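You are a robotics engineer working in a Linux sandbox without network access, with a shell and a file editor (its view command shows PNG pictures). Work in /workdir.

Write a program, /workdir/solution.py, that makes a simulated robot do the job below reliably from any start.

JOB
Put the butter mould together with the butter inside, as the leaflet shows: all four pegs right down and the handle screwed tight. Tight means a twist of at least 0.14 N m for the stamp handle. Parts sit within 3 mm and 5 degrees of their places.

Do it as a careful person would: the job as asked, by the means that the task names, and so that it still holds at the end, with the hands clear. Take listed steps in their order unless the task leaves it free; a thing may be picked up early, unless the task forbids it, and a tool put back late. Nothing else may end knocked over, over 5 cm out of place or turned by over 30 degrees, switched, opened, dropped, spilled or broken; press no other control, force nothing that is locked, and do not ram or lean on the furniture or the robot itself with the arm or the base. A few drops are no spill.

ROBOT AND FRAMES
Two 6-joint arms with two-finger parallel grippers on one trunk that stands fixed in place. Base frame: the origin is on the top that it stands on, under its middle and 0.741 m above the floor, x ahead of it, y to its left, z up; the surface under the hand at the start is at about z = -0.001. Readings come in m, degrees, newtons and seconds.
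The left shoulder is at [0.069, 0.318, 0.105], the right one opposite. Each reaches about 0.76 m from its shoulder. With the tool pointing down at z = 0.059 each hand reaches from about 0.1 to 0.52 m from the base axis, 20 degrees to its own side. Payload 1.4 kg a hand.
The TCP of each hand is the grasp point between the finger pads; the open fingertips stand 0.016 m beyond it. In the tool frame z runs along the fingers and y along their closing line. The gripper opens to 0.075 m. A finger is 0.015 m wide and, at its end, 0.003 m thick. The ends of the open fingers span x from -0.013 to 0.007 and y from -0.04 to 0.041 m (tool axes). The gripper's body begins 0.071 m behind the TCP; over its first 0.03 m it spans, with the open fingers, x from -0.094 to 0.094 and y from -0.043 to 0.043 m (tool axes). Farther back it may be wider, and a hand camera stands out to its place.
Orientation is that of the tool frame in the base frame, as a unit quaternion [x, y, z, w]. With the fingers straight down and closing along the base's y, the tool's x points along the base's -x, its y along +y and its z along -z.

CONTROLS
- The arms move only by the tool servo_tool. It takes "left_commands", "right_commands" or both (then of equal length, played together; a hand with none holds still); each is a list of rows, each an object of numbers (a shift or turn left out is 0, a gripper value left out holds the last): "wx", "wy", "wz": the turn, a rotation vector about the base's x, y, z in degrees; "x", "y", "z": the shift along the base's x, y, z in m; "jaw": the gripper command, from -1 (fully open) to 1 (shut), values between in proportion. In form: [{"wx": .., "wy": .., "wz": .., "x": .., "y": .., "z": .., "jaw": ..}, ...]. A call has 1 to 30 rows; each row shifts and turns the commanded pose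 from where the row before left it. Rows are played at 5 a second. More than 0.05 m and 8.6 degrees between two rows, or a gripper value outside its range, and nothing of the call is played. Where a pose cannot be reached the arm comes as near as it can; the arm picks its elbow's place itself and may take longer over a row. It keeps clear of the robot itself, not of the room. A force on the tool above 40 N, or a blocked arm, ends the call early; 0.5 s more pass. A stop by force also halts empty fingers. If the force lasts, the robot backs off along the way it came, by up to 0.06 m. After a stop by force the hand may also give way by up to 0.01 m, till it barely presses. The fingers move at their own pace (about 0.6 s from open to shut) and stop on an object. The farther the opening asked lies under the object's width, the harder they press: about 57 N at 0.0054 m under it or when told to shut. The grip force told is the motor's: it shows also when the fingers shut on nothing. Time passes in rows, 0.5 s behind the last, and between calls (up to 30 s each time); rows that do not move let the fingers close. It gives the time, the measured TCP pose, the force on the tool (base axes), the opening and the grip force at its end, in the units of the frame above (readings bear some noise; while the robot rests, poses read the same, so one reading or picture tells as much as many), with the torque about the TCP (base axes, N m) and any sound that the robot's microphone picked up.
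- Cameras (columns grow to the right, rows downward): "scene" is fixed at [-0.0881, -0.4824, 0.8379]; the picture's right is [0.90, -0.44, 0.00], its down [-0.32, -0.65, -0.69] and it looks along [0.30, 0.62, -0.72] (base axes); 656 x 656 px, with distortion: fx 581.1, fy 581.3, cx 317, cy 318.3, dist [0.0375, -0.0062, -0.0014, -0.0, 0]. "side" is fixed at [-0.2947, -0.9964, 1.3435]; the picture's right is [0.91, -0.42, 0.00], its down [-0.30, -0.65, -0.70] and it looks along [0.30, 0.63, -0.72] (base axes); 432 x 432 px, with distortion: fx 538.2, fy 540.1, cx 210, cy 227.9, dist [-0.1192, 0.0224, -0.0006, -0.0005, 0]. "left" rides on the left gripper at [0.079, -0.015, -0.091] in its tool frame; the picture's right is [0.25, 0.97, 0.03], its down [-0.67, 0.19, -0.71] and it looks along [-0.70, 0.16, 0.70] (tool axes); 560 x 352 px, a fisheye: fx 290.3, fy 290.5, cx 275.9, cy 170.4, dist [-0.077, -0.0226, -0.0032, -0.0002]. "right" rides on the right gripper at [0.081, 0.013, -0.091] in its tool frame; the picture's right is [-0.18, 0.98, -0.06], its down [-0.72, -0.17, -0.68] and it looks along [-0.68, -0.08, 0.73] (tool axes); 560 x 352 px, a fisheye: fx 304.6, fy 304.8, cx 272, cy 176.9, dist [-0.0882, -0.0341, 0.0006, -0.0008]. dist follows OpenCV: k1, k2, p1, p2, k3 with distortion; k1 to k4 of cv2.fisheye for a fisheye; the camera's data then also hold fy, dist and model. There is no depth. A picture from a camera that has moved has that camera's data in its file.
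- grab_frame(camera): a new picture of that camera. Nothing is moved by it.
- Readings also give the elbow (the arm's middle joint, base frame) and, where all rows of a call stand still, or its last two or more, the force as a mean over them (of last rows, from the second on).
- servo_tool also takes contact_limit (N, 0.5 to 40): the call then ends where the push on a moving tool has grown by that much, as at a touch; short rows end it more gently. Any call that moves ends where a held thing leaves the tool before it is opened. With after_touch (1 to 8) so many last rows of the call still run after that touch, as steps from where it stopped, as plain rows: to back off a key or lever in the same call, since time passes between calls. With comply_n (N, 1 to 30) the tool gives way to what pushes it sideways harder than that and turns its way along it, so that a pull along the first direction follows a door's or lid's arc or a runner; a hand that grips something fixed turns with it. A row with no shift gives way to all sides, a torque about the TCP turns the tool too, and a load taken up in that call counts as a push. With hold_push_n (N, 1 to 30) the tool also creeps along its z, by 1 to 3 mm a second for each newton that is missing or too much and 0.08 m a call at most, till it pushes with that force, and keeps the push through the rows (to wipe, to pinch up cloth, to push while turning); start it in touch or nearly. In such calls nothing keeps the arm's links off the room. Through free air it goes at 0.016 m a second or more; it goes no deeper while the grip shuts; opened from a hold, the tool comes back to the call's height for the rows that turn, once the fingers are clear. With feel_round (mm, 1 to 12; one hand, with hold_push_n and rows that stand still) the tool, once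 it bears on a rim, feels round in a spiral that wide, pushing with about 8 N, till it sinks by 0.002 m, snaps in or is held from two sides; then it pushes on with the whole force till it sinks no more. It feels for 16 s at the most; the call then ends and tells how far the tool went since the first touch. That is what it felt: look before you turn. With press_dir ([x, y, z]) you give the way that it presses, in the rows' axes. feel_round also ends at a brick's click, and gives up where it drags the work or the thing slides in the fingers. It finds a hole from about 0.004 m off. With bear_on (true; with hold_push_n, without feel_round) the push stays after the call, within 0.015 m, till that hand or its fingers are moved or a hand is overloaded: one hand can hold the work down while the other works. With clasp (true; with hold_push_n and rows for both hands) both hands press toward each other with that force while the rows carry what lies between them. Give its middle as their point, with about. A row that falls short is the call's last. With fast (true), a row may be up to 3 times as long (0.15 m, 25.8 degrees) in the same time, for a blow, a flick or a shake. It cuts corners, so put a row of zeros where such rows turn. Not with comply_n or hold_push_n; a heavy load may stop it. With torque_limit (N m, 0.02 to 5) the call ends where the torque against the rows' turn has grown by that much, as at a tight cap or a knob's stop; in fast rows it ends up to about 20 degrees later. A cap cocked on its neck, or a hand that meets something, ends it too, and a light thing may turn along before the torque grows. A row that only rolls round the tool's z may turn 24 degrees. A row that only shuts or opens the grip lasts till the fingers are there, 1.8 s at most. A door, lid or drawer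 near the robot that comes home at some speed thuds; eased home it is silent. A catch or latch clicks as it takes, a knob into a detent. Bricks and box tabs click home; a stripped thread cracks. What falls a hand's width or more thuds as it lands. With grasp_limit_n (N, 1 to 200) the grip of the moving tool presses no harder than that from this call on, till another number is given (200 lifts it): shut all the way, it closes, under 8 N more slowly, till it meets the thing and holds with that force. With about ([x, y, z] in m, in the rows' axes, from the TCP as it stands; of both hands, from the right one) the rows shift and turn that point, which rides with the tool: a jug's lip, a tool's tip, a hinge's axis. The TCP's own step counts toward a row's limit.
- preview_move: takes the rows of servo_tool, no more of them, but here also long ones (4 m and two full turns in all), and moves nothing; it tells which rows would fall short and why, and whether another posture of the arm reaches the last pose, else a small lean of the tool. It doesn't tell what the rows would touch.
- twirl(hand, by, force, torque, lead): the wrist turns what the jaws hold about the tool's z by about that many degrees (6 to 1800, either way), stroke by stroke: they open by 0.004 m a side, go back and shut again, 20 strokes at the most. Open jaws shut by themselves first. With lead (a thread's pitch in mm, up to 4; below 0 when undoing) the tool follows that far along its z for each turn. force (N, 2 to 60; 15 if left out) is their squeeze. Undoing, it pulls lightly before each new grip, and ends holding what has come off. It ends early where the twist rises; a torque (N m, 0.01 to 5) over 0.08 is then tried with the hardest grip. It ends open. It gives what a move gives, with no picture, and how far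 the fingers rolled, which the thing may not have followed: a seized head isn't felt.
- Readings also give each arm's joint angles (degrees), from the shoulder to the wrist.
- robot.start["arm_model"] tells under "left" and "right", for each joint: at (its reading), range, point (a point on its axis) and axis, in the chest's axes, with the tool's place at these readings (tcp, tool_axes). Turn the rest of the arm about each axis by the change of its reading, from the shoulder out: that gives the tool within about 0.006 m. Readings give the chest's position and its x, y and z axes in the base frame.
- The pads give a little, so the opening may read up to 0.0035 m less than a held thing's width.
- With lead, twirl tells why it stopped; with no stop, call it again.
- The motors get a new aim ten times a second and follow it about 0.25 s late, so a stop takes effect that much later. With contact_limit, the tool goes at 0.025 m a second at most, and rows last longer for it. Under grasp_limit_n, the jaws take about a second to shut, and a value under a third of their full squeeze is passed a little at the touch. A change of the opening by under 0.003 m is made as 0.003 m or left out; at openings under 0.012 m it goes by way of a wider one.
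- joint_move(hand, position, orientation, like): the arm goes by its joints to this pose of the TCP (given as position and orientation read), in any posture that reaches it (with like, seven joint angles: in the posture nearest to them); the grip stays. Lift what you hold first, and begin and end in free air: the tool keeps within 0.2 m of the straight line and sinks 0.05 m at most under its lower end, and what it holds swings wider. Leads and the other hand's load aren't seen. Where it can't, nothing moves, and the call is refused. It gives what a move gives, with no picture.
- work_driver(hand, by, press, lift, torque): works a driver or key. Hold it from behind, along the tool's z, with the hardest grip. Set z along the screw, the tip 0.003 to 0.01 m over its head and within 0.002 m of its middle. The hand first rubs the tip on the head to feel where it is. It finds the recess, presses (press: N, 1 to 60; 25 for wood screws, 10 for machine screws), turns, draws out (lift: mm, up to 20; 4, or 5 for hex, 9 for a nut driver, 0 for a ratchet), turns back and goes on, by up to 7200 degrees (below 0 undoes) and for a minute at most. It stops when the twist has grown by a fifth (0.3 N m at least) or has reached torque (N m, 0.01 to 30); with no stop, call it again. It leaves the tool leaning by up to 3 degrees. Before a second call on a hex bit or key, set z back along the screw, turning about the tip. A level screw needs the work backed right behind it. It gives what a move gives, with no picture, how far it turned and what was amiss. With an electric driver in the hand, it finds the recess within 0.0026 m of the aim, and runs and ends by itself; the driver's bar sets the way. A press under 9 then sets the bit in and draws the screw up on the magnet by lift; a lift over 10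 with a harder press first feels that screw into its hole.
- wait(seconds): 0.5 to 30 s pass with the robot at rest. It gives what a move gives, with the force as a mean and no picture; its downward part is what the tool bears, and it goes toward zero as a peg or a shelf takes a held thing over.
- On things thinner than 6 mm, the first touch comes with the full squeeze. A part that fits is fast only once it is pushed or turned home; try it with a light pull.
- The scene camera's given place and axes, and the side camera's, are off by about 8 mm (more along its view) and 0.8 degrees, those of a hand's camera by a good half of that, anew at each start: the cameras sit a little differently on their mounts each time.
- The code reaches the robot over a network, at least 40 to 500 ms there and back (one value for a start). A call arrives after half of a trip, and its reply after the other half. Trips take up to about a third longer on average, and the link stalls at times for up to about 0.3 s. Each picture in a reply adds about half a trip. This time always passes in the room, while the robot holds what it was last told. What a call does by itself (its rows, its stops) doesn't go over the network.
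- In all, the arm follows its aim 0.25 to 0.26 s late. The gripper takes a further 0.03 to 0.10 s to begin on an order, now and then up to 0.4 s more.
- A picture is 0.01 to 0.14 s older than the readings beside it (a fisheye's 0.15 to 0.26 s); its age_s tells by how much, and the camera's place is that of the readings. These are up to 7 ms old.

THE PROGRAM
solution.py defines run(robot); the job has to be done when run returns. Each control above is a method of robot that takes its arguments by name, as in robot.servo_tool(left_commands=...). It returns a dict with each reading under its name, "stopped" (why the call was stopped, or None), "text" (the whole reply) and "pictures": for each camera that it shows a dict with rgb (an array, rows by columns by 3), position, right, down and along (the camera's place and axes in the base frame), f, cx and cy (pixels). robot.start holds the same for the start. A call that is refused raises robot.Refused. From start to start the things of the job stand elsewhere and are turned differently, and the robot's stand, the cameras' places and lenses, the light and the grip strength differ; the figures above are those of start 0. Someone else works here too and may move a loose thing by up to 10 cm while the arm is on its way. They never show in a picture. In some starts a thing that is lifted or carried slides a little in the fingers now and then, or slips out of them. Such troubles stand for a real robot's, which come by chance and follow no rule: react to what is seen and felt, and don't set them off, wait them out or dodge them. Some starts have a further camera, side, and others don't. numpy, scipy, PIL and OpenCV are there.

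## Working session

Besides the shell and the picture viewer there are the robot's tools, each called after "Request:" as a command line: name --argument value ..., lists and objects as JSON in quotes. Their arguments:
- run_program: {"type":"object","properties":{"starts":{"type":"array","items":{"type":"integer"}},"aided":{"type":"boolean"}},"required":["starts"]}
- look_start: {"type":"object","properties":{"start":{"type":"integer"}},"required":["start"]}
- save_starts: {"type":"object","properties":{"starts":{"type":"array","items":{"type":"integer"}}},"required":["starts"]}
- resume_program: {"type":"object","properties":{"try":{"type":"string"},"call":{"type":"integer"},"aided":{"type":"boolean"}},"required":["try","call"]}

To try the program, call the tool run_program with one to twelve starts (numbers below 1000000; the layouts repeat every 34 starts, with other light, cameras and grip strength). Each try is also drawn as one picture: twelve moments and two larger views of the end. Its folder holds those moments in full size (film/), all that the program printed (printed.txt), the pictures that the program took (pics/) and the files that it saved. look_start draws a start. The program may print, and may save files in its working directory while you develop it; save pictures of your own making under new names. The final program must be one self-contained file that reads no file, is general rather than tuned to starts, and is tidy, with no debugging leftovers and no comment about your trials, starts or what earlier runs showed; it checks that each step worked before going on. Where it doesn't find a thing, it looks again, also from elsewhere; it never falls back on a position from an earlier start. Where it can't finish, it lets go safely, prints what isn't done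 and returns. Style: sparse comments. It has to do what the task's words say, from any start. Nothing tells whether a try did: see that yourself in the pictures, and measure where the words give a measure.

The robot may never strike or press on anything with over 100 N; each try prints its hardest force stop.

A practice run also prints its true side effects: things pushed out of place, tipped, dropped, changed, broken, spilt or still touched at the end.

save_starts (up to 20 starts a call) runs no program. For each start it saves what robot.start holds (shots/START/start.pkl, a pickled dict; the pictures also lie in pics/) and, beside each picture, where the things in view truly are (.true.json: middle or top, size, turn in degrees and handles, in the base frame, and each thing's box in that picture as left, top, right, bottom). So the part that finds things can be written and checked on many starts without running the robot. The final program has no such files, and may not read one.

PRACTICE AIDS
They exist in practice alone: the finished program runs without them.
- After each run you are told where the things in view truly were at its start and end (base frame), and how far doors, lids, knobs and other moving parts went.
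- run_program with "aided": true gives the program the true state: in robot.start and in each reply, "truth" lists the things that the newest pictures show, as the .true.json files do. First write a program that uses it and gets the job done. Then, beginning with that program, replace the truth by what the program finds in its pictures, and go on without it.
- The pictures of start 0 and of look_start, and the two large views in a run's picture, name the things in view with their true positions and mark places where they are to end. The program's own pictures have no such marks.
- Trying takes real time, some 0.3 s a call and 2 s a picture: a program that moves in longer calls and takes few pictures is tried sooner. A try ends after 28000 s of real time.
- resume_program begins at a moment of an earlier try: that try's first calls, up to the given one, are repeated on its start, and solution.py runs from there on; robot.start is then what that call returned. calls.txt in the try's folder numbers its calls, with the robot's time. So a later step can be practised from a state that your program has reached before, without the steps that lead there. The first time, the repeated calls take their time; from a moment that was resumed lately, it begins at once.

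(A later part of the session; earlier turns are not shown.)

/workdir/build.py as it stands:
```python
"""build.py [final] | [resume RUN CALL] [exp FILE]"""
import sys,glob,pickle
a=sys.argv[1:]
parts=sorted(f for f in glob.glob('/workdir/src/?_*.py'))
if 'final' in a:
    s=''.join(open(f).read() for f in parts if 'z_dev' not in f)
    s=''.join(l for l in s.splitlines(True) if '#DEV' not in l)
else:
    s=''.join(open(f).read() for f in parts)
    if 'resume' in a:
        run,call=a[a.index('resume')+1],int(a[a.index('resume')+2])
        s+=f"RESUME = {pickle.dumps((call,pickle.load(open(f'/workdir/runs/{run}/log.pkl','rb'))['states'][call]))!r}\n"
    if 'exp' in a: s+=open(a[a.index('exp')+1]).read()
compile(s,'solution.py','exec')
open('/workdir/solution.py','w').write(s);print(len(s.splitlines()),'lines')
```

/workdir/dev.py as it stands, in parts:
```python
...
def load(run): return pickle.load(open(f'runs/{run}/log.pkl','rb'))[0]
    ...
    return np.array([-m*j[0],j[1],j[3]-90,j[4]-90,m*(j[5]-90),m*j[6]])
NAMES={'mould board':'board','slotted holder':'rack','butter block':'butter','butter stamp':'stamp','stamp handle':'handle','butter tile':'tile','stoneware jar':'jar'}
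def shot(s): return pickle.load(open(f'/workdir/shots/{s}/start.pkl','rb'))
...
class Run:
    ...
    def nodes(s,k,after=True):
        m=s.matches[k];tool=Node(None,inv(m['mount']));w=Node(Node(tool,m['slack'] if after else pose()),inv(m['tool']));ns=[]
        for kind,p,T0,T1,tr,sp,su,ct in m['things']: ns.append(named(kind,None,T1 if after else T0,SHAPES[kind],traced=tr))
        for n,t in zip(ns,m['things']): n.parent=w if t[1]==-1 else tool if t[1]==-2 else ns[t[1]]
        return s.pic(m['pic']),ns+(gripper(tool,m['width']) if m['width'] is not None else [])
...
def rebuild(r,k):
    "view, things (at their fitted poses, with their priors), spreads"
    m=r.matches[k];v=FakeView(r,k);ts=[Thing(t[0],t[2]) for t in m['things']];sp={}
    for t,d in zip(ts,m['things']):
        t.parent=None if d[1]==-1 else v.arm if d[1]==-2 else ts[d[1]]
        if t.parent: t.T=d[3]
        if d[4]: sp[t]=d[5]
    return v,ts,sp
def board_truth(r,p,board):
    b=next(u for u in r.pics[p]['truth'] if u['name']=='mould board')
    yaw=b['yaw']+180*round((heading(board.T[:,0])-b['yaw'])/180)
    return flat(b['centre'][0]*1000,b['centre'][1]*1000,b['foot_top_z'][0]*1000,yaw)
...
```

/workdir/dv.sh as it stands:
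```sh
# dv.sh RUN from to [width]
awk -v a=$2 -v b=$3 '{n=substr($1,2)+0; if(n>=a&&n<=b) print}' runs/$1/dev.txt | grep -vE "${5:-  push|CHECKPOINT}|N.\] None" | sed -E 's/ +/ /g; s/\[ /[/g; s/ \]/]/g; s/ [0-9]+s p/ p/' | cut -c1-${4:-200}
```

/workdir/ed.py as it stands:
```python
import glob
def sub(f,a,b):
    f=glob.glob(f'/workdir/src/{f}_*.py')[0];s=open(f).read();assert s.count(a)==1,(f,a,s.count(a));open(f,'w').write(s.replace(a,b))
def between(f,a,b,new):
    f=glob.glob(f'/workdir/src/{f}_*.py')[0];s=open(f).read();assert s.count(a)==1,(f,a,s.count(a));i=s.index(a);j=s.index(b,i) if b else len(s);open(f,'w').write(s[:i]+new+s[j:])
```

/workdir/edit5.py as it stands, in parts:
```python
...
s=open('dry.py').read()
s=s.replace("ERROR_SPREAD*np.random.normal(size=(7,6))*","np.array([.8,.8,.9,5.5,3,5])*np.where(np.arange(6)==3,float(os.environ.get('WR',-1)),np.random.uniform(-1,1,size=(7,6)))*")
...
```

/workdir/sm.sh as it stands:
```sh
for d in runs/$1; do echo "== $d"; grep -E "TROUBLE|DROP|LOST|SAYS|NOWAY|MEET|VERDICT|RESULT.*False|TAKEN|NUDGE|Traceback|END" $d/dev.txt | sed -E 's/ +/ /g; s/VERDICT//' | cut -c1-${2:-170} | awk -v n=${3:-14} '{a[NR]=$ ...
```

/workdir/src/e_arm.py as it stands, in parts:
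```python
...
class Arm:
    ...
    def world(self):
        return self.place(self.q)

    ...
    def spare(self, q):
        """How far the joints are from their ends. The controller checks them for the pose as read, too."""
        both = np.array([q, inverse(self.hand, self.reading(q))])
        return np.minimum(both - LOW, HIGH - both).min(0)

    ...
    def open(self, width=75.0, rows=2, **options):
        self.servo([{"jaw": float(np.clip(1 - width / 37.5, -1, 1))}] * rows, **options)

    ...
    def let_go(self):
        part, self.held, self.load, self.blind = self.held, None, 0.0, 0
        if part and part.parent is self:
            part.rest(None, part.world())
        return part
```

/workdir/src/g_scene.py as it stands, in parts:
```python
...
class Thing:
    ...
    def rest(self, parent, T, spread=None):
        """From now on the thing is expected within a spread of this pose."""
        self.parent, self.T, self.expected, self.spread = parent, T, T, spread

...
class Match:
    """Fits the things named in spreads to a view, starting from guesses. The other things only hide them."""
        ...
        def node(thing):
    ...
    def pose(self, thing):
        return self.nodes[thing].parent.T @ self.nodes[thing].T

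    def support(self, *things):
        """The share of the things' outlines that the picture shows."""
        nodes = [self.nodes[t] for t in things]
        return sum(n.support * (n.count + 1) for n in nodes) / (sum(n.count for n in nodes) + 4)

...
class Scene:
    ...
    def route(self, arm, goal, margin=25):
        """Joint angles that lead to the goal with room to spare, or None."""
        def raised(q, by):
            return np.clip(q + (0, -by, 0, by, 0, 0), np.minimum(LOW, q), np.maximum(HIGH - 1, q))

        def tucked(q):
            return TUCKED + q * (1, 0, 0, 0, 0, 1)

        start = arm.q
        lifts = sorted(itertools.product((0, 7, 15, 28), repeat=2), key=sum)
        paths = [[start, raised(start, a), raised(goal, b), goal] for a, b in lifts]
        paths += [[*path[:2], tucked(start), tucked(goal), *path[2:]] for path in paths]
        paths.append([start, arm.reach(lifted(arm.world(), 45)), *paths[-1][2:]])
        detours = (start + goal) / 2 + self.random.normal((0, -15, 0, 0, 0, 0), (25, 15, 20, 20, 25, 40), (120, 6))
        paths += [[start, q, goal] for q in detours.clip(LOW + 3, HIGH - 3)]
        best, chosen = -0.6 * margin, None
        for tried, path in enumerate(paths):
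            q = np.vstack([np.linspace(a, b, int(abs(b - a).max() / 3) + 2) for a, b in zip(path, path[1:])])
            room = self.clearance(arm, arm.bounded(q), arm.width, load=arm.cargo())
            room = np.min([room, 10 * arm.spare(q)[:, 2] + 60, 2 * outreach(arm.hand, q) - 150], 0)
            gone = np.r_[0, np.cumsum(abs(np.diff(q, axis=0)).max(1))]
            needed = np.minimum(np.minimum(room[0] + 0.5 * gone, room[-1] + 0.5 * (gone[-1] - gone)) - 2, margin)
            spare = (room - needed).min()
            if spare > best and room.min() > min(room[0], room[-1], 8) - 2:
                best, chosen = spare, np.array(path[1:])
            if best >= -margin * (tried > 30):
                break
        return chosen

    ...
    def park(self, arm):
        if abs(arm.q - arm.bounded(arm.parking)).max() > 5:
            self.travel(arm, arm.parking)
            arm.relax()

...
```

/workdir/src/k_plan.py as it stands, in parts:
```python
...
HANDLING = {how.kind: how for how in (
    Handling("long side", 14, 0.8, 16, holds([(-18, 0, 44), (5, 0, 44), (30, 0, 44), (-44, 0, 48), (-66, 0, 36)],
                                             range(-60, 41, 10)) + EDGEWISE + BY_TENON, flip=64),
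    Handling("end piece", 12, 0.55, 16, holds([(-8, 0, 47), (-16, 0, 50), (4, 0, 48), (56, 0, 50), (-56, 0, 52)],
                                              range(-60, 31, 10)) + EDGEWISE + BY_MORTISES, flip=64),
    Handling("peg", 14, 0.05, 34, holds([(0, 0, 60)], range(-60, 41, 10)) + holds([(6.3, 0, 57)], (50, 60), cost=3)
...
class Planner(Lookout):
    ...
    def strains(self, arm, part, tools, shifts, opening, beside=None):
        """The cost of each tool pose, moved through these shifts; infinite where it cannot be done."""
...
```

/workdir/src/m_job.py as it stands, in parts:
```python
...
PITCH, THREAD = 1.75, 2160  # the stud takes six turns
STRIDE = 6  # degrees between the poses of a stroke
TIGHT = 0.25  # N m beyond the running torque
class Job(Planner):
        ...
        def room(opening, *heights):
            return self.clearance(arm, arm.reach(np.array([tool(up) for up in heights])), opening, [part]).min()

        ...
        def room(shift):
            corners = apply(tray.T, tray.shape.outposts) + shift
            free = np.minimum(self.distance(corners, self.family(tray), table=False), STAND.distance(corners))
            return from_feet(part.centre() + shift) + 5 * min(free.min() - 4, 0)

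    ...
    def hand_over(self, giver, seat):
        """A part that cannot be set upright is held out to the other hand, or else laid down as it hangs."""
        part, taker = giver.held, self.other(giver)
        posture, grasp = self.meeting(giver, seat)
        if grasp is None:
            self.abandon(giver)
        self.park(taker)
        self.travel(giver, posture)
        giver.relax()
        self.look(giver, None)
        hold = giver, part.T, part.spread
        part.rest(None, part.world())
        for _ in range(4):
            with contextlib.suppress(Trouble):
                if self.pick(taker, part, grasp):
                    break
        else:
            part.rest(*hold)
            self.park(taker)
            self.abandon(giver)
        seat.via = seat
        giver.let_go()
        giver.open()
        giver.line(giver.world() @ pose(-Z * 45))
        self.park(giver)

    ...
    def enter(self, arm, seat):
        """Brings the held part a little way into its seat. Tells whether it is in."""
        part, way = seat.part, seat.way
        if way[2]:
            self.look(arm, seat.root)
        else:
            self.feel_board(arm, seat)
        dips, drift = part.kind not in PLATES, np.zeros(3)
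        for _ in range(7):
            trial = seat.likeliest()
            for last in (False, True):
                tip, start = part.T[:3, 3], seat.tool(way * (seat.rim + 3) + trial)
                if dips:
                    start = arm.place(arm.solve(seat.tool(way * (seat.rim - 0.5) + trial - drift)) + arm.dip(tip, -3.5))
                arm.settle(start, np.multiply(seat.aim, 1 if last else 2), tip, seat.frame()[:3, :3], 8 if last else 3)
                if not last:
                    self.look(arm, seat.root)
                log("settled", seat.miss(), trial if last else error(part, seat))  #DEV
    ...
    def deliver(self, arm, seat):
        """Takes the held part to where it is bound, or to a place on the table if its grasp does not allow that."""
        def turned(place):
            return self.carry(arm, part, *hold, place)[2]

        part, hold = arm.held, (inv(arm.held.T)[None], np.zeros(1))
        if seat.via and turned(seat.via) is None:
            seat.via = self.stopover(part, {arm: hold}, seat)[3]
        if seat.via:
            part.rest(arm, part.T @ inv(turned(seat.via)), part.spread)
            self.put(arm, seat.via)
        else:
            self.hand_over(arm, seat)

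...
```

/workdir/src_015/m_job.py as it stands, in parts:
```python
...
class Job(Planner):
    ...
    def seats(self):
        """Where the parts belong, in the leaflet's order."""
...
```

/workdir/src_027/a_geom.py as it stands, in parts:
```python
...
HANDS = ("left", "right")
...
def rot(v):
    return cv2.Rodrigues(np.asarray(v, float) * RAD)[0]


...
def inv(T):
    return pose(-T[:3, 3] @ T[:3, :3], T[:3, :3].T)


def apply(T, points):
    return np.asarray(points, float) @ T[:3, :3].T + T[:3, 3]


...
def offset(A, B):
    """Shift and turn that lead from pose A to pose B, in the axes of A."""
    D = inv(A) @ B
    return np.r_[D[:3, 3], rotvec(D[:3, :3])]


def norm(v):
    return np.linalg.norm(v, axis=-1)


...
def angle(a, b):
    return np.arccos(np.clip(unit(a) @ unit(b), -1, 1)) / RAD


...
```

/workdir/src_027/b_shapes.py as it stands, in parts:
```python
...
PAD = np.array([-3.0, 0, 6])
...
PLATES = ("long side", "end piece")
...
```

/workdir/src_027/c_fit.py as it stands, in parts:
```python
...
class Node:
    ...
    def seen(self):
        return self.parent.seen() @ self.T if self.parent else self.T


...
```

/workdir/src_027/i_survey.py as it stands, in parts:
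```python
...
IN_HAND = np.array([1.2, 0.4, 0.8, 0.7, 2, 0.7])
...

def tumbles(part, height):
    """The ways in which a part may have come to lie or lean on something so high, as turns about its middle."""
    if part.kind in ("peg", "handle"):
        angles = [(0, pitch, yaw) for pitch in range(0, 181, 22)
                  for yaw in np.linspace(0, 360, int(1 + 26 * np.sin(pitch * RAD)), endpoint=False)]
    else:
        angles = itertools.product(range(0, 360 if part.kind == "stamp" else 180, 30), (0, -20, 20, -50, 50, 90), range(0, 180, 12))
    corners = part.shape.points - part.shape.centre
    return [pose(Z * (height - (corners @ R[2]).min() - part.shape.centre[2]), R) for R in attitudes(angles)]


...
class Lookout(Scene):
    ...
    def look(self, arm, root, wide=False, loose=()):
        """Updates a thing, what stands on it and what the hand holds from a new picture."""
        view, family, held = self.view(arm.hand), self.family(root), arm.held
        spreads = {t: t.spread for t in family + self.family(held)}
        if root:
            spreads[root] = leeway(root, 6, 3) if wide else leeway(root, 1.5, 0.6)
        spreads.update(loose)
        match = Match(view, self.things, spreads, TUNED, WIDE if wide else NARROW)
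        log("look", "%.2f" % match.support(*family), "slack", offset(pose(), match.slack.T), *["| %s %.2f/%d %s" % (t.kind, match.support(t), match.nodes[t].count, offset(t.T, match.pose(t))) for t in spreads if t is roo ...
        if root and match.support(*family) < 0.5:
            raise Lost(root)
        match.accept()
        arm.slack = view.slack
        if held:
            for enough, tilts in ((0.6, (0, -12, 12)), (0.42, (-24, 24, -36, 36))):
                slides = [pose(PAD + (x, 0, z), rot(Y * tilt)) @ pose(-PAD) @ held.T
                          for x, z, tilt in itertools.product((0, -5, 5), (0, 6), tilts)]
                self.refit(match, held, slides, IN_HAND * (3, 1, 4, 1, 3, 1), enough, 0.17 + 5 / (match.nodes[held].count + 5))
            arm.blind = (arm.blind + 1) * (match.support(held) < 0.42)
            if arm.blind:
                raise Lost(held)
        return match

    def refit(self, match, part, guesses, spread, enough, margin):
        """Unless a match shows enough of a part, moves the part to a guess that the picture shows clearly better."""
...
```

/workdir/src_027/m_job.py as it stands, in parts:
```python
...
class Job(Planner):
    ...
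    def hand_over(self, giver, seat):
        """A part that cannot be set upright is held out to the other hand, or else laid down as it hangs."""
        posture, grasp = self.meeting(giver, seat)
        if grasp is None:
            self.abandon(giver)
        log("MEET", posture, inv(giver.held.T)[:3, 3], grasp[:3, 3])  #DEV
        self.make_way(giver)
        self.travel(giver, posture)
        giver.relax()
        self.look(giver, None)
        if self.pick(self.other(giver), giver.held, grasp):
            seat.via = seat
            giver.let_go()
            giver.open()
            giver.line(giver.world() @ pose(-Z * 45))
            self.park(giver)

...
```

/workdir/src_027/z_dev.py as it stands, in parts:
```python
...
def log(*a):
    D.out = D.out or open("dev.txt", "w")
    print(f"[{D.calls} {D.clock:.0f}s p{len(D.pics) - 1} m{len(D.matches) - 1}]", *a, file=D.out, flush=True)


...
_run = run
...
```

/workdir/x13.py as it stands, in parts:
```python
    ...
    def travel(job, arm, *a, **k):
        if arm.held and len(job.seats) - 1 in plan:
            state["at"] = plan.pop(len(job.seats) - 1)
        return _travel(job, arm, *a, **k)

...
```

```bash
cd /workdir && cat > t66.py <<'E'
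from dev import *
import re,time
def score(node):
    P,_,e,_,sh,_,found=node.dbg
    n=np.bincount(e)[e].astype(float)
    w=1/np.sqrt(n+2)
    return (w*found).sum()/(w.sum()+1), (w*sh).sum()/(w.sum()+1)
cases=[('028_start26',141),('028_start26',403),('028_start26',407),('028_start21',162),('028_start29',219),('024_start28',392),('022_start31',843),('025_start10',180),('019_start17',119),('025_start13',472),('027_start24',166),('028_start26',779)]
for run,call in cases[int(sys.argv[1])::2]:
    r=Run(run)
    k=[int(re.search(r' m(\d+)\]',l).group(1)) for l in open(r.dir+'/dev.txt') if '] look' in l and int(l.split()[0][1:])<=call][-1]
    v,ts,sp=rebuild(r,k)
    m=r.matches[k]
    for t,d in zip(ts,m['things']): t.T=d[3]
    v.slack=m['tool']@inv(m['slack'])@inv(m['tool'])
    held=next(t for t in ts if t.parent is v.arm);board=next(t for t in ts if t.kind=='board')
    c=max(c for c in r.states if c<=call)
    T0=[t[1] for t in r.states[c]['things'] if t[2] in HANDS][0]
    T0=min((T0@inv(F) for F in HANDLING[held.kind].turns),key=lambda T:norm(offset(T,held.T)))
    tr=r.pics[m['pic']]['truth'];nm={'butter':'butter block'}.get(held.kind,held.kind)
    def err(T):
        if not tr: return None
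        B=board_truth(r,m['pic'],board);W=inv(board.T)@v.arm.world()@T
        e,t=min(((apply(inv(B),np.array(u['centre'])*1000)-apply(W,held.shape.centre),u['tilt']) for u in tr if u['name']==nm),key=lambda a:norm(a[0]))
        return e.round(0),min(t,180-t),round(angle(W[:3,2],Z))
    t0=time.time();res=[]
    for x,z,tilt in itertools.product((0,-8,8,-16,16),(0,7,14,-7),(0,-12,12,-24,24)):
        G=pose(PAD+(x,0,z),rot(Y*tilt))@pose(-PAD)@T0
        M=Match(v,ts,{held:IN_HAND*(3,1,4,1,3,1)},None,(12,6,3),{held:G});n=M.nodes[held]
        res.append((M.support(held),*score(n),M.pose(held)))
    print(run,call,held.kind,'now',err(held.T),'%.0fs'%(time.time()-t0))
    for j in range(3):
        b=max(res,key=lambda a:a[j]);D=pose(-PAD)@b[3]@inv(T0)@pose(PAD)
        print('    ',j,np.array(b[:3]),err(b[3]),offset(pose(),D)[[0,2,4]].round(0))
E
export OPENBLAS_NUM_THREADS=1; python3 t66.py 0 > a.txt 2>&1 & python3 t66.py 1 > b.txt 2>&1; wait; cat a.txt b.txt | sed 's/array//g' | cut -c1-160
```

```text
028_start26 141 long side now (([  5.,  -1., -10.]), 7, 5) 2s
     0 [0.73 0.71 0.53] (([-2., -1., -1.]), 7, 7) [-3.  9. -5.]
     1 [0.73 0.71 0.53] (([-2., -1., -1.]), 7, 7) [-3.  9. -5.]
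     2 [0.73 0.71 0.53] (([-2., -1., -1.]), 7, 7) [-3.  9. -5.]
028_start26 407 long side now (([ -1.,  -1., -11.]), 16, 3) 2s
     0 [0.91 0.76 0.6 ] (([-1.,  0., -1.]), 16, 14) [ 12.  15. -13.]
     1 [0.86 0.81 0.64] (([-3.,  0.,  1.]), 16, 12) [ 14.  16. -11.]
     2 [0.86 0.8  0.65] (([-2.,  0., -0.]), 16, 13) [ 13.  16. -13.]
028_start29 219 long side now (([-11.,  -1.,  -9.]), 3, 2) 2s
     0 [0.84 0.81 0.62] (([ 2., -1., -6.]), 3, 4) [-12.   6.  -4.]
     1 [0.81 0.81 0.61] (([ 2., -1., -6.]), 3, 4) [-12.   6.  -4.]
     2 [0.84 0.81 0.62] (([ 2., -1., -6.]), 3, 4) [-12.   6.  -4.]
022_start31 843 butter now (([ 10.,   5., -15.]), 18, 1) 1s
     0 [0.79 0.75 0.58] (([ 15.,   4., -19.]), 18, 3) [ 5. -7. -1.]
     1 [0.79 0.75 0.58] (([ 15.,   4., -19.]), 18, 3) [ 5. -7. -1.]
     2 [0.79 0.75 0.58] (([ 15.,   4., -19.]), 18, 3) [ 5. -7. -1.]
019_start17 119 long side now (([-2.,  0., -1.]), 1, 1) 2s
     0 [0.84 0.84 0.65] (([-2.,  0., -1.]), 1, 1) [-0.  0. -0.]
     1 [0.84 0.84 0.65] (([-2.,  0., -1.]), 1, 1) [-0.  0. -0.]
     2 [0.84 0.84 0.65] (([-2.,  0., -1.]), 1, 1) [-0.  0.  0.]
027_start24 166 long side now (([ 2.,  0., -1.]), 1, 1) 2s
     0 [0.91 0.7  0.58] (([ 2.,  0., -0.]), 1, 1) [1. 1. 2.]
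     1 [0.89 0.7  0.58] (([ 2.,  0., -1.]), 1, 1) [1. 1. 2.]
     2 [0.91 0.7  0.58] (([ 2.,  0., -0.]), 1, 1) [1. 1. 2.]
028_start26 403 long side now None 2s
     0 [0.91 0.82 0.62] None [ 12.  15. -19.]
     1 [0.91 0.84 0.64] None [ 12.  17. -19.]
     2 [0.91 0.84 0.64] None [ 12.  17. -19.]
028_start21 162 long side now (([-19.,  -1.,  -3.]), 3, 1) 2s
     0 [0.82 0.78 0.62] (([-1., -1.,  0.]), 3, 3) [21.  3.  0.]
     1 [0.82 0.78 0.62] (([-1., -1.,  0.]), 3, 3) [21.  3.  0.]
     2 [0.82 0.78 0.62] (([-1., -1.,  0.]), 3, 3) [21.  3.  0.]
024_start28 392 end piece now (([-4., -3.,  0.]), 7, 165) 2s
     0 [0.93 0.91 0.72] (([-3., -1., -4.]), 7, 173) [-1. -3. 20.]
     1 [0.92 0.92 0.72] (([-3., -1., -4.]), 7, 173) [-1. -3. 20.]
     2 [0.91 0.9  0.72] (([-3., -1., -4.]), 7, 173) [-1. -4. 20.]
025_start10 180 long side now (([ 1., -1., -0.]), 1, 1) 2s
     0 [0.74 0.74 0.57] (([ 1., -1., -0.]), 1, 1) [-0.  0.  0.]
     1 [0.74 0.74 0.57] (([ 1., -1., -0.]), 1, 1) [-0.  0.  0.]
     2 [0.73 0.73 0.57] (([ 1., -1., -0.]), 1, 1) [-0.  0. -0.]
025_start13 472 butter now (([0., 0., 0.]), 4, 2) 2s
     0 [0.86 0.8  0.67] (([-4., -1., -1.]), 4, 2) [ 5. -2. -2.]
     1 [0.85 0.81 0.66] (([-4., -1., -1.]), 4, 2) [ 5. -2. -2.]
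     2 [0.86 0.8  0.67] (([-4., -1., -1.]), 4, 2) [ 5. -2. -2.]
028_start26 779 long side now (([ 0., -1., -7.]), 4, 1) 2s
     0 [0.89 0.86 0.63] (([ 0.,  0., -0.]), 4, 4) [-3.  9.  0.]
     1 [0.89 0.86 0.63] (([ 0.,  0., -0.]), 4, 4) [-3.  9.  0.]
     2 [0.88 0.81 0.64] (([ 0., -0., -1.]), 4, 4) [-3.  8. -0.]
```

```bash
cd /workdir && cat > t67.py <<'E'
from dev import *
import re,time
out=[]
rng=np.random.default_rng(0)
for run in sorted(glob.glob('runs/02[2578]_*'))[int(sys.argv[1])::2]:
    try: r=Run(run[5:])
    except Exception: continue
    ks=[int(re.search(r' m(\d+)\]',l).group(1)) for l in open(r.dir+'/dev.txt') if '] look' in l and '| board' in l]
    by={}
    for k in ks:
        h=[t[0] for t in r.matches[k]['things'] if t[1]==-2]
        if h and r.pics[r.matches[k]['pic']]['truth']: by.setdefault(h[0],[]).append(k)
    for kind,kk in by.items():
      for k in rng.choice(kk,min(len(kk),2 if kind in PLATES else 1),replace=False):
        v,ts,sp=rebuild(r,k);m=r.matches[k]
        for t,d in zip(ts,m['things']): t.T=d[3]
        v.slack=m['tool']@inv(m['slack'])@inv(m['tool'])
        held=next(t for t in ts if t.parent is v.arm);board=next(t for t in ts if t.kind=='board')
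        tr=r.pics[m['pic']]['truth'];nm={'butter':'butter block','stamp':'butter stamp','handle':'stamp handle'}.get(held.kind,held.kind)
        def err(T):
            B=board_truth(r,m['pic'],board);W=inv(board.T)@v.arm.world()@T
            return min((apply(inv(B),np.array(u['centre'])*1000)-apply(W,held.shape.centre) for u in tr if u['name']==nm),key=norm)
        try: e0=err(held.T)
        except Exception: continue
        res=[]
        for x,z,tilt in itertools.product((0,-8,8,-16,16),(0,7,14),(0,-12,12,-24,24)):
            G=pose(PAD+(x,0,z),rot(Y*tilt))@pose(-PAD)@held.T
            M=Match(v,ts,{held:IN_HAND*(3,1,4,1,3,1)},None,(12,6,3),{held:G})
            res.append((M.support(held),M.nodes[held].count,M.pose(held)))
        b=max(res,key=first);d=m['things'][ts.index(held)]
        out.append((run[5:],k,kind,d[6]*(d[7]+1)/(d[7]+4),d[7],b[0],b[1],e0,err(b[2]),res[0][0]))
    pickle.dump(out,open('R%s.pkl'%sys.argv[1],'wb'))
E
export OPENBLAS_NUM_THREADS=1; timeout 560 python3 t67.py 0 > a.txt 2>&1 & timeout 560 python3 t67.py 1 > b.txt 2>&1; wait; tail -3 a.txt b.txt; cat > t68.py <<'E'
import pickle,numpy as np
R=pickle.load(open('R0.pkl','rb'))+pickle.load(open('R1.pkl','rb'))
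n=np.linalg.norm
for kind in ('long side','end piece','peg','butter','stamp','handle'):
    S=[r for r in R if r[2]==kind]
    print(kind,len(S),'support',np.percentile([r[3] for r in S],(5,25,50)).round(2),'err',np.percentile([n(r[7]) for r in S],(50,90)).round(1),'best err',np.percentile([n(r[8]) for r in S],(50,90)).round(1))
    print('  worse:',sorted([('%.2f'%(r[5]-r[3]),'%.2f'%r[3],round(n(r[8]))) for r in S if n(r[8])>n(r[7])+2.5])[::-1][:7])
    print('  better:',sorted([('%.2f'%(r[5]-r[3]),'%.2f'%r[3],round(n(r[7]))) for r in S if n(r[8])<n(r[7])-2.5])[::-1][:7])
E
python3 t68.py | tr -d "'"
```

```text
long side 82 support [0.71 0.79 0.82] err [1.4 4.9] best err [1.5 3.2]
  worse: [(0.02, 0.80, 6)]
  better: [(0.23, 0.62, 15), (0.20, 0.65, 5), (0.17, 0.62, 14), (0.14, 0.79, 9), (0.13, 0.71, 7), (0.11, 0.78, 7)]
end piece 76 support [0.73 0.82 0.87] err [1.5 3.2] best err [1.5 2.6]
  worse: []
  better: [(0.17, 0.74, 5), (0.08, 0.79, 5), (0.03, 0.89, 6)]
peg 37 support [0.56 0.63 0.74] err [1.7 2.4] best err [2.5 6.8]
  worse: [(0.17, 0.63, 7), (0.13, 0.57, 6), (0.11, 0.63, 8), (0.10, 0.66, 8), (0.10, 0.66, 6), (0.09, 0.56, 7), (0.08, 0.78, 6)]
  better: []
butter 33 support [0.59 0.76 0.8 ] err [1.7 3.1] best err [2.5 4.3]
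  worse: [(0.30, 0.61, 5), (0.29, 0.64, 4)]
  better: [(0.43, 0.37, 23), (0.27, 0.55, 7)]
stamp 28 support [0.73 0.78 0.86] err [1.5 2.1] best err [1.9 7. ]
  worse: [(0.13, 0.62, 16), (0.11, 0.78, 6), (0.08, 0.74, 4), (0.07, 0.87, 5), (0.02, 0.87, 14), (0.00, 0.81, 7), (-0.00, 0.82, 7)]
  better: []
handle 27 support [0.62 0.68 0.76] err [2.  4.3] best err [2.5 5.5]
  worse: [(0.22, 0.52, 12), (0.07, 0.69, 3), (0.07, 0.67, 8)]
  better: [(0.04, 0.67, 4), (0.03, 0.88, 5)]tail: option used in invalid context -- 3
```

```bash
cd /workdir && cat > e25.py <<'E'
from ed import *
between('i','''        if held:
            for enough, tilts''','''            arm.blind = (arm.blind''','''        if held:
            for enough, moves in PLATE_SLIDES if held.kind in PLATES else SLIDES:
                margin = 0.07 if held.kind in PLATES else 0.17 + 5 / (match.nodes[held].count + 5)
                self.refit(match, held, moves @ held.T, IN_HAND * (3, 1, 4, 1, 3, 1), enough, margin)
''')
sub('i','''def tumbles(part, height):''','''def slides(*ranges):
    """Moves of a part between the pads: sideways, downward, and tipping."""
    return np.array([pose(PAD + (x, 0, z), rot(Y * tilt)) @ pose(-PAD) for x, z, tilt in itertools.product(*ranges)])


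# The slides that are tried where less than a share of a held part's outline is seen.
PLATE_SLIDES = [(0.83, slides(range(-16, 17, 8), range(-7, 15, 7), range(-36, 37, 12)))]
SLIDES = [(0.6, slides((0, -5, 5), (0, 6), (0, -12, 12))), (0.42, slides((0, -5, 5), (0, 6), (-24, 24, -36, 36)))]


def tumbles(part, height):''')
sub('m','''        """Takes the held part to where it is bound, or to a place on the table if its grasp does not allow that."""''','''        """Takes the held part to where it is bound, or to a place on the table if its grasp does not serve."""''')
sub('m','''        if seat.via and turned(seat.via) is None:
''','''        if seat.via and turned(seat.via) is None or len(seat.blocked) >= 2 * PECKS and part.kind != "peg":
''')
sub('m','''        for _ in range(7):
            trial''','''        for _ in range(PECKS):
            trial''')
sub('m','''STRIDE = 6 ''','''PECKS = 7  # tries at a rim with one grasp
STRIDE = 6 ''')
sub('m','''        seat.via = seat
        giver.let_go()''','''        seat.via, seat.blocked = seat, []
        giver.let_go()''')
sub('m','''        self.park(taker)
        self.travel(giver, posture)''','''        log("MEET", posture, inv(giver.held.T)[:3, 3], grasp[:3, 3])  #DEV
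        self.park(taker)
        self.travel(giver, posture)''')
E
python3 e25.py; python3 mv.py 028_start26 107 113 | cut -c1-260; cat src/d_kin.py | sed -n '1,68p'
```

```text
fol l 108 ask [-0.  -1.4 -5.5  6.9 -0.   0. ] got [ 0.  -1.1 -5.6  7.5 -0.1 -0. ] cmd-q [-0.  -1.6 -0.9  0.3  0.3  0. ] [ 12.  12.  11. -30.  -2. -62.]
fol l 111 ask [-24.6 -31.1  31.1  -3.5  12.2 135.8] got [-23.8 -31.6  31.3  -3.1  11.7 135.2] cmd-q [-1.3 -0.6  0.8 -1.1  1.2  1.2] [-72. -35.  18. -15.  12. 104.]


# ---------------------------------------------------------------- the arms' kinematics
# Joints, alike for both arms: swing, shoulder, elbow, wrist pitch, wrist lean, roll. At zero the tool points down.

DOWN = np.diag([-1.0, 1.0, -1.0])
FOOT = {"left": np.array([60.0, 300, 105]), "right": np.array([60.0, -300, 105])}
AXES = np.array([Z, Y, Y, Y, X, Z])
LINKS = np.array([[20, 0, 0], [0, 0, 264], [245, 0, 60], [0, 0, -74], [0, 0, 0], [-44, 0, -166.3]])
MASSES = np.array([0, 1.3, 1.0, 0.45, 0.35, 0.8])
LOW = np.array([-140, -80, -69, -176, -86, -116.0])
HIGH = np.array([140, 116, 83, -3.5, 86, 116.0])


def spin(axis, degrees):
    K = np.cross(np.eye(3), axis)
    a = np.asarray(degrees)[..., None, None] * RAD
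    return np.eye(3) + np.sin(a) * K + (1 - np.cos(a)) * (K @ K)


def skeleton(hand, q):
    """The poses of the links' far ends, for any array of joint angles."""
    R, p = np.eye(3), FOOT[hand]
    links = np.zeros(q.shape + (4, 4))
    for i in range(6):
        R = R @ spin(AXES[i], q[..., i])
        p = p + R @ LINKS[i]
        links[..., i, :3, :3], links[..., i, :3, 3], links[..., i, 3, 3] = R, p, 1
    return links


def forward(hand, q):
    return skeleton(hand, q)[..., 5, :, :] @ pose(R=DOWN)


def outreach(hand, q):
    """How far the wrist stands out from the axis of the swing."""
    return skeleton(hand, q * (0, 1, 1, 1, 1, 1))[..., 3, 0, 3] - FOOT[hand][0]


def joint_lines(hand, q):
    """Each joint's place and axis, and the middle of the link that it carries."""
    links = skeleton(hand, q)
    spans, axes = [np.einsum("...ij,...j->...i", links[..., :3, :3], v) for v in (LINKS, AXES)]
    return links[..., :3, 3] - spans, axes, links[..., :3, 3] - spans / 2


def weight_torques(hand, q):
    places, axes, middles = joint_lines(hand, q)
    beyond = np.triu(np.tile(MASSES, (6, 1)))
    moment = beyond @ middles - beyond.sum(1)[:, None] * places
    return (np.cross(moment, -9.81e-3 * Z) * axes).sum(-1)


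def inverse(hand, T):
    R = T[..., :3, :3] @ DOWN
    wrist = T[..., :3, 3] - R @ LINKS[5] - FOOT[hand]
    swing = np.arctan2(wrist[..., 1], wrist[..., 0])
    R = spin(Z, -swing / RAD) @ R
    pitch = np.arctan2(R[..., 0, 2], R[..., 2, 2])
    lean = -np.arcsin(R[..., 1, 2].clip(-1, 1))
    roll = np.arctan2(R[..., 1, 0], R[..., 1, 1])
    out = norm(wrist[..., :2]) - LINKS[3, 2] * np.sin(pitch) - LINKS[0, 0]
    up = wrist[..., 2] - LINKS[3, 2] * np.cos(pitch)
    a, b, c = norm(LINKS[1]), norm(LINKS[2]), np.hypot(out, up)
    shoulder = np.arctan2(out, up) - np.arccos(np.clip((a * a + c * c - b * b) / (2 * a * c), -1, 1))
    elbow = np.arccos(np.clip((c * c - a * a - b * b) / (2 * a * b), -1, 1)) - np.arctan2(LINKS[2, 0], LINKS[2, 2])
    return np.stack([swing, shoulder, elbow, pitch - shoulder - elbow, lean, roll], -1) / RAD
```

```bash
cd /workdir && grep -n "PLATE_SLIDES\|PECKS" src/*.py | cut -c1-150 && cat > e26.py <<'E'
from ed import *
sub('g','''            if spare > best and room.min() > min(room[0], room[-1], 8) - 2:''','''            if spare > best and room.min() > min(room[0], room[-1], 8) - 2 and arm.spare(q).min() > -12:''')
E
python3 e26.py; sh sm.sh '028_start30' 170 20; sh sm.sh '028_start29' 170 24
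```

```text
src/i_survey.py:31:PLATE_SLIDES = [(0.83, slides(range(-16, 17, 8), range(-7, 15, 7), range(-36, 37, 12)))]
src/i_survey.py:354:            for enough, moves in PLATE_SLIDES if held.kind in PLATES else SLIDES:
src/m_job.py:7:PECKS = 7  # tries at a rim with one grasp
src/m_job.py:177:        for _ in range(PECKS):
src/m_job.py:291:        if seat.via and turned(seat.via) is None or len(seat.blocked) >= 2 * PECKS and part.kind != "peg":
== runs/028_start30
[164 424s p49 m190] DROP end piece [148.6 65.2 70.9]
[165 430s p49 m190] SAYS servo_tool ['heard: thud'] None
[165 430s p49 m190] LOST end piece
[339 804s p82 m419] DROP peg [ 429.6 -402.2 86.5]
[340 810s p82 m419] SAYS servo_tool ['heard: thud'] None
[340 810s p82 m419] LOST peg
[345 827s p84 m599] TROUBLE no hand can take the peg
[345 827s p84 m599] TROUBLE no hand can take the peg
[359 865s p86 m601] LOST peg
[375 943s p93 m1324] TROUBLE no hand can take the peg
[378 960s p94 m1325] LOST peg
[391 1014s p99 m1748] LOST peg
[415 1114s p107 m2352] SAYS servo_tool ['stopped in row 15 (right hand): the force on the tool passed its limit at 43 N (the readings are from after the stop); the comman
[417 1119s p107 m2352] LOST peg
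[424 1142s p110 m2533] LOST peg
[436 1177s p115 m2836] LOST peg
[467 1277s p125 m3682] LOST peg
[481 1339s p130 m3985] LOST peg
[502 1393s p135 m4226] LOST peg
[531 1504s p143 m4830] LOST peg
[551 1593s p150 m5312]  side 5.1/1, side 3.0/0, piece 1.4/179, piece 5.1/0, peg 80.5/90, peg 162.3/0, peg 2.2/0, peg 241.0/0, block 453.7/74, stamp 195.3/24, handle 245.6
[551 1593s p150 m5312] END cpu 446
... 25
== runs/028_start29
[106 318s p34 m175] LOST rack
[149 393s p45 m190] DROP long side [597.3 345.1 77.2]
[150 397s p45 m190] LOST long side
[293 699s p71 m412] TROUBLE the long side does not go into its place
[383 827s p84 m479] slide? long side 0.57 -> 0.81 [13. 0. -6.9 -1.3 0.1 -0. ] TAKEN
[415 875s p90 m485] DROP end piece [559. 380.1 76.3]
[416 879s p90 m485] SAYS servo_tool ['heard: thud'] None
[416 879s p90 m485] LOST end piece
[613 1287s p125 m766] DROP peg [155. 159.9 90. ]
[614 1293s p125 m766] SAYS servo_tool ['heard: thud'] None
[614 1293s p125 m766] LOST peg
[617 1297s p126 m767] RESULT peg False 0.35/22 [ 2.7 -0.8 0.9 0.2 0.2 0. ] true [-101.2 63.6 27. ] t90 err [-28.4 28.1 -41.9]
[619 1300s p127 m768] RESULT peg False 0.19/22 [ 2.3 0.5 0.2 0. -0.2 0. ] true [-101.2 63.6 27. ] t90 err [-28.1 27.3 -41.2]
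[621 1303s p128 m769] RESULT peg False 0.25/20 [0.5 0.4 0. 0.1 0.3 0. ] true [-101.2 63.6 27. ] t90 err [-25.7 27.6 -41. ]
[804 1641s p166 m985] DROP stamp [367.9 137.9 38.9]
[805 1645s p166 m985] SAYS servo_tool ['heard: thud'] None
[805 1645s p166 m985] LOST stamp
[836 1754s p175 m1120] RESULT stamp False 0.80/126 [-2.8 -0. 4.3 0.4 7.6 -1.3] true [ 0.5 -1.3 90. ] t0 err [ 1.2 -1.2 -4.3]
[960 2119s p195 m1140] SAYS servo_tool ['stopped in row 15 (left hand): the torque grew by the amount asked; the commanded pose is now the measured one'] stopped in row 1
[1067 2320s p223 m1167]  side 1.4/180, side 1.0/1, piece 2.2/0, piece 2.0/180, peg 1.8/0, peg 1.2/0, peg 1.6/0, peg 2.3/0, block 1.0/1, stamp 2.0/0, handle 2.2/0
[1067 2320s p223 m1167] END cpu 275
```

```bash
cd /workdir && sh dv.sh 028_start30 340 440 170 "  push|CHECKPOINT|\] look"; sh dv.sh 028_start29 836 850 170 "  push|CHECKPOINT|\] look"
```

```text
[340 p82 m419] SAYS servo_tool ['heard: thud'] None
[340 p82 m419] LOST peg
[343 p83 m478] recover peg 0.80 1 [348. -292.5 22.4] 90 err [-1. -5.5 -15.4]
[345 p84 m599] recover peg 0.78 2 [348.8 -294.7 12.3] 90 err [-1.8 -3.3 -5.3]
[345 p84 m599] TROUBLE no hand can take the peg
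[345 p84 m599] TROUBLE no hand can take the peg
[345 p84 m599] PLAN peg right tilt -40 cost 11.3 direct
[348 p85 m600] part 0.58/32 err [0.1 -3.5 -4.2]
[350 p86 m601] part 0.70/23 err [0.1 -3.9 -4.]
[359 p86 m601] LOST peg
[361 p87 m660] recover peg 0.66 1 [341. -290.7 19.9] 85 err [6. -7.3 -12.9]
[363 p88 m781] recover peg 0.68 1 [352.6 -292.9 16.4] 90 err [-5.6 -5.1 -9.4]
[366 p89 m902] recover peg 0.74 1 [351.7 -296.7 19.] 90 err [-4.7 -1.3 -12.]
[369 p90 m1023] recover peg 0.66 2 [353.4 -294.1 19.6] 85 err [-6.4 -3.9 -12.6]
[371 p91 m1082] recover peg 0.71 1 [349.2 -294.5 13.9] 90 err [-2.2 -3.5 -6.9]
[373 p92 m1203] recover peg 0.67 2 [351.6 -296.2 15.7] 87 err [-4.6 -1.8 -8.7]
[375 p93 m1324] recover peg 0.79 2 [352. -292.6 10.5] 90 err [-5. -5.4 -3.5]
[375 p93 m1324] TROUBLE no hand can take the peg
[375 p93 m1324] PLAN peg right tilt -60 cost 23.2 direct
[378 p94 m1325] LOST peg
[381 p95 m1384] recover peg 0.73 1 [345.9 -290.6 26.7] 90 err [1.1 -7.4 -19.7]
[384 p96 m1505] recover peg 0.71 1 [349.8 -294.3 17.9] 90 err [-2.8 -3.7 -10.9]
[386 p97 m1626] recover peg 0.71 2 [349.3 -295.1 13.4] 87 err [-2.3 -2.9 -6.4]
[388 p98 m1747] recover peg 0.77 2 [349. -294. 17.6] 90 err [-2. -4. -10.6]
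[388 p98 m1747] PLAN peg right tilt -40 cost 9.6 direct
[391 p99 m1748] LOST peg
[394 p100 m1807] recover peg 0.77 1 [347.6 -296.8 7.] 90 err [-0.6 -1.2 0.]
[396 p101 m1928] recover peg 0.62 1 [348.2 -297.1 5.] 90 err [-1.2 -0.9 2.]
[398 p102 m2049] recover peg 0.64 1 [345.2 -289.3 22.3] 90 err [1.8 -8.7 -15.3]
[400 p103 m2170] recover peg 0.66 2 [347.9 -294.8 8.9] 73 err [-0.9 -3.2 -1.9]
[404 p104 m2229] recover peg 0.72 1 [346.3 -298.8 6.6] 74 err [0.7 0.8 0.4]
[408 p105 m2350] recover peg 0.73 2 [347.2 -286.4 21.6] 90 err [-0.2 -11.6 -14.6]
[408 p105 m2350] PLAN peg right tilt -90 cost 66.0 [247. -30.6 7.]
[411 p106 m2351] part 0.58/29 err [-5.2 -18.5 -14.2]
[413 p107 m2352] part 0.52/29 err [-4.9 -18.1 -14.2]
[415 p107 m2352] SAYS servo_tool ['stopped in row 15 (right hand): the force on the tool passed its limit at 43 N (the readings are from after the stop); the commanded po
[417 p107 m2352] LOST peg
[419 p108 m2411] recover peg 0.70 1 [352.2 -294.1 22.9] 91 err [-5.2 -3.9 -15.9]
[421 p109 m2532] recover peg 0.80 2 [351.5 -296. 17.3] 90 err [-4.5 -2. -10.3]
[421 p109 m2532] PLAN peg right tilt -40 cost 9.8 direct
[424 p110 m2533] LOST peg
[427 p111 m2592] recover peg 0.71 1 [344. -290.9 19.2] 90 err [3. -7.1 -12.2]
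[429 p112 m2713] recover peg 0.71 2 [348.4 -293.2 18.7] 90 err [-1.4 -4.8 -11.7]
[431 p113 m2834] recover peg 0.76 2 [348.1 -293.7 16.9] 88 err [-1.1 -4.3 -9.9]
[431 p113 m2834] PLAN peg right tilt -40 cost 9.4 direct
[434 p114 m2835] part 0.52/23 err [-6.2 -0. -11.6]
[436 p115 m2836] LOST peg
[439 p116 m2895] recover peg 0.70 1 [348.4 -297.6 7.2] 90 err [-1.4 -0.4 -0.2]
[836 p175 m1120] RESULT stamp False 0.80/126 [-2.8 -0. 4.3 0.4 7.6 -1.3] true [0.5 -1.3 90.] t0 err [1.2 -1.2 -4.3]
[838 p176 m1121] RESULT stamp True 0.96/98 [-0.1 -2.1 0.3 -1. -0.7 -0.1] true [0.5 -1.3 90.] t0 err [0.8 0.5 -0.5]
[838 p176 m1121] PLAN handle left tilt -40 cost 3.4 direct
[840 p177 m1122] part 0.73/69 err [1.5 -1.1 -1.4]
[842 p178 m1123] part 0.74/64 err [1.1 -1.2 -1.6]
[845 p178 m1123] gripped 31.7 57.0 [-0.3 0.2 -0.7 -0.1 -0.1 0.1]
```

```bash
cd /workdir && cat > x14.py <<'E'


def experiment(robot):
    rng = np.random.default_rng(int(abs(robot.start["left_position"][0] * 1e5 + robot.start["right_position"][1] * 1e6)) + SEED)
    plan = set(rng.choice(PICKS, COUNT, replace=False).tolist())
    _pick = Job.pick
    sizes = {"long side": (12, 14, 18), "end piece": (12, 12, 18), "peg": (2, 5, 14), "butter": (8, 4, 10), "stamp": (2, 4, 14), "handle": (3, 4, 20)}

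    def pick(job, arm, part, grasp):
        k = len(job.seats) - 1
        if k not in plan or part.kind not in sizes or job.seats[k].part is not part:
            return _pick(job, arm, part, grasp)
        for _ in range(50):
            x, z, t = np.multiply(sizes[part.kind], (rng.uniform(-1, 1), rng.uniform(0.2, 1), rng.uniform(-1, 1)))
            S = slides([x], [z], [t])[0]
            if np.isfinite(job.strains(arm, part, (part.world() @ grasp @ inv(S))[None], [0 * Z, 10 * Z], HANDLING[part.kind].width(grasp) + 8)[0]):
                break
        else:
            return _pick(job, arm, part, grasp)
        width = HANDLING[part.kind].width(grasp)
        HANDLING[part.kind].width = lambda g: width
        try:
            ok = _pick(job, arm, part, grasp @ inv(S))
        finally:
            del HANDLING[part.kind].width
        if ok:
            plan.discard(k)
            log("DROP slide", part.kind, np.array([x, z, t]))
            part.rest(arm, inv(S) @ part.T, part.spread)
        return ok
    Job.pick = pick
    _run(robot)


SEED, COUNT, PICKS = 1, 6, [0, 1, 2, 3, 4, 6, 8, 9, 10]
E
python3 build.py exp x14.py
```

```text
2485 lines
```

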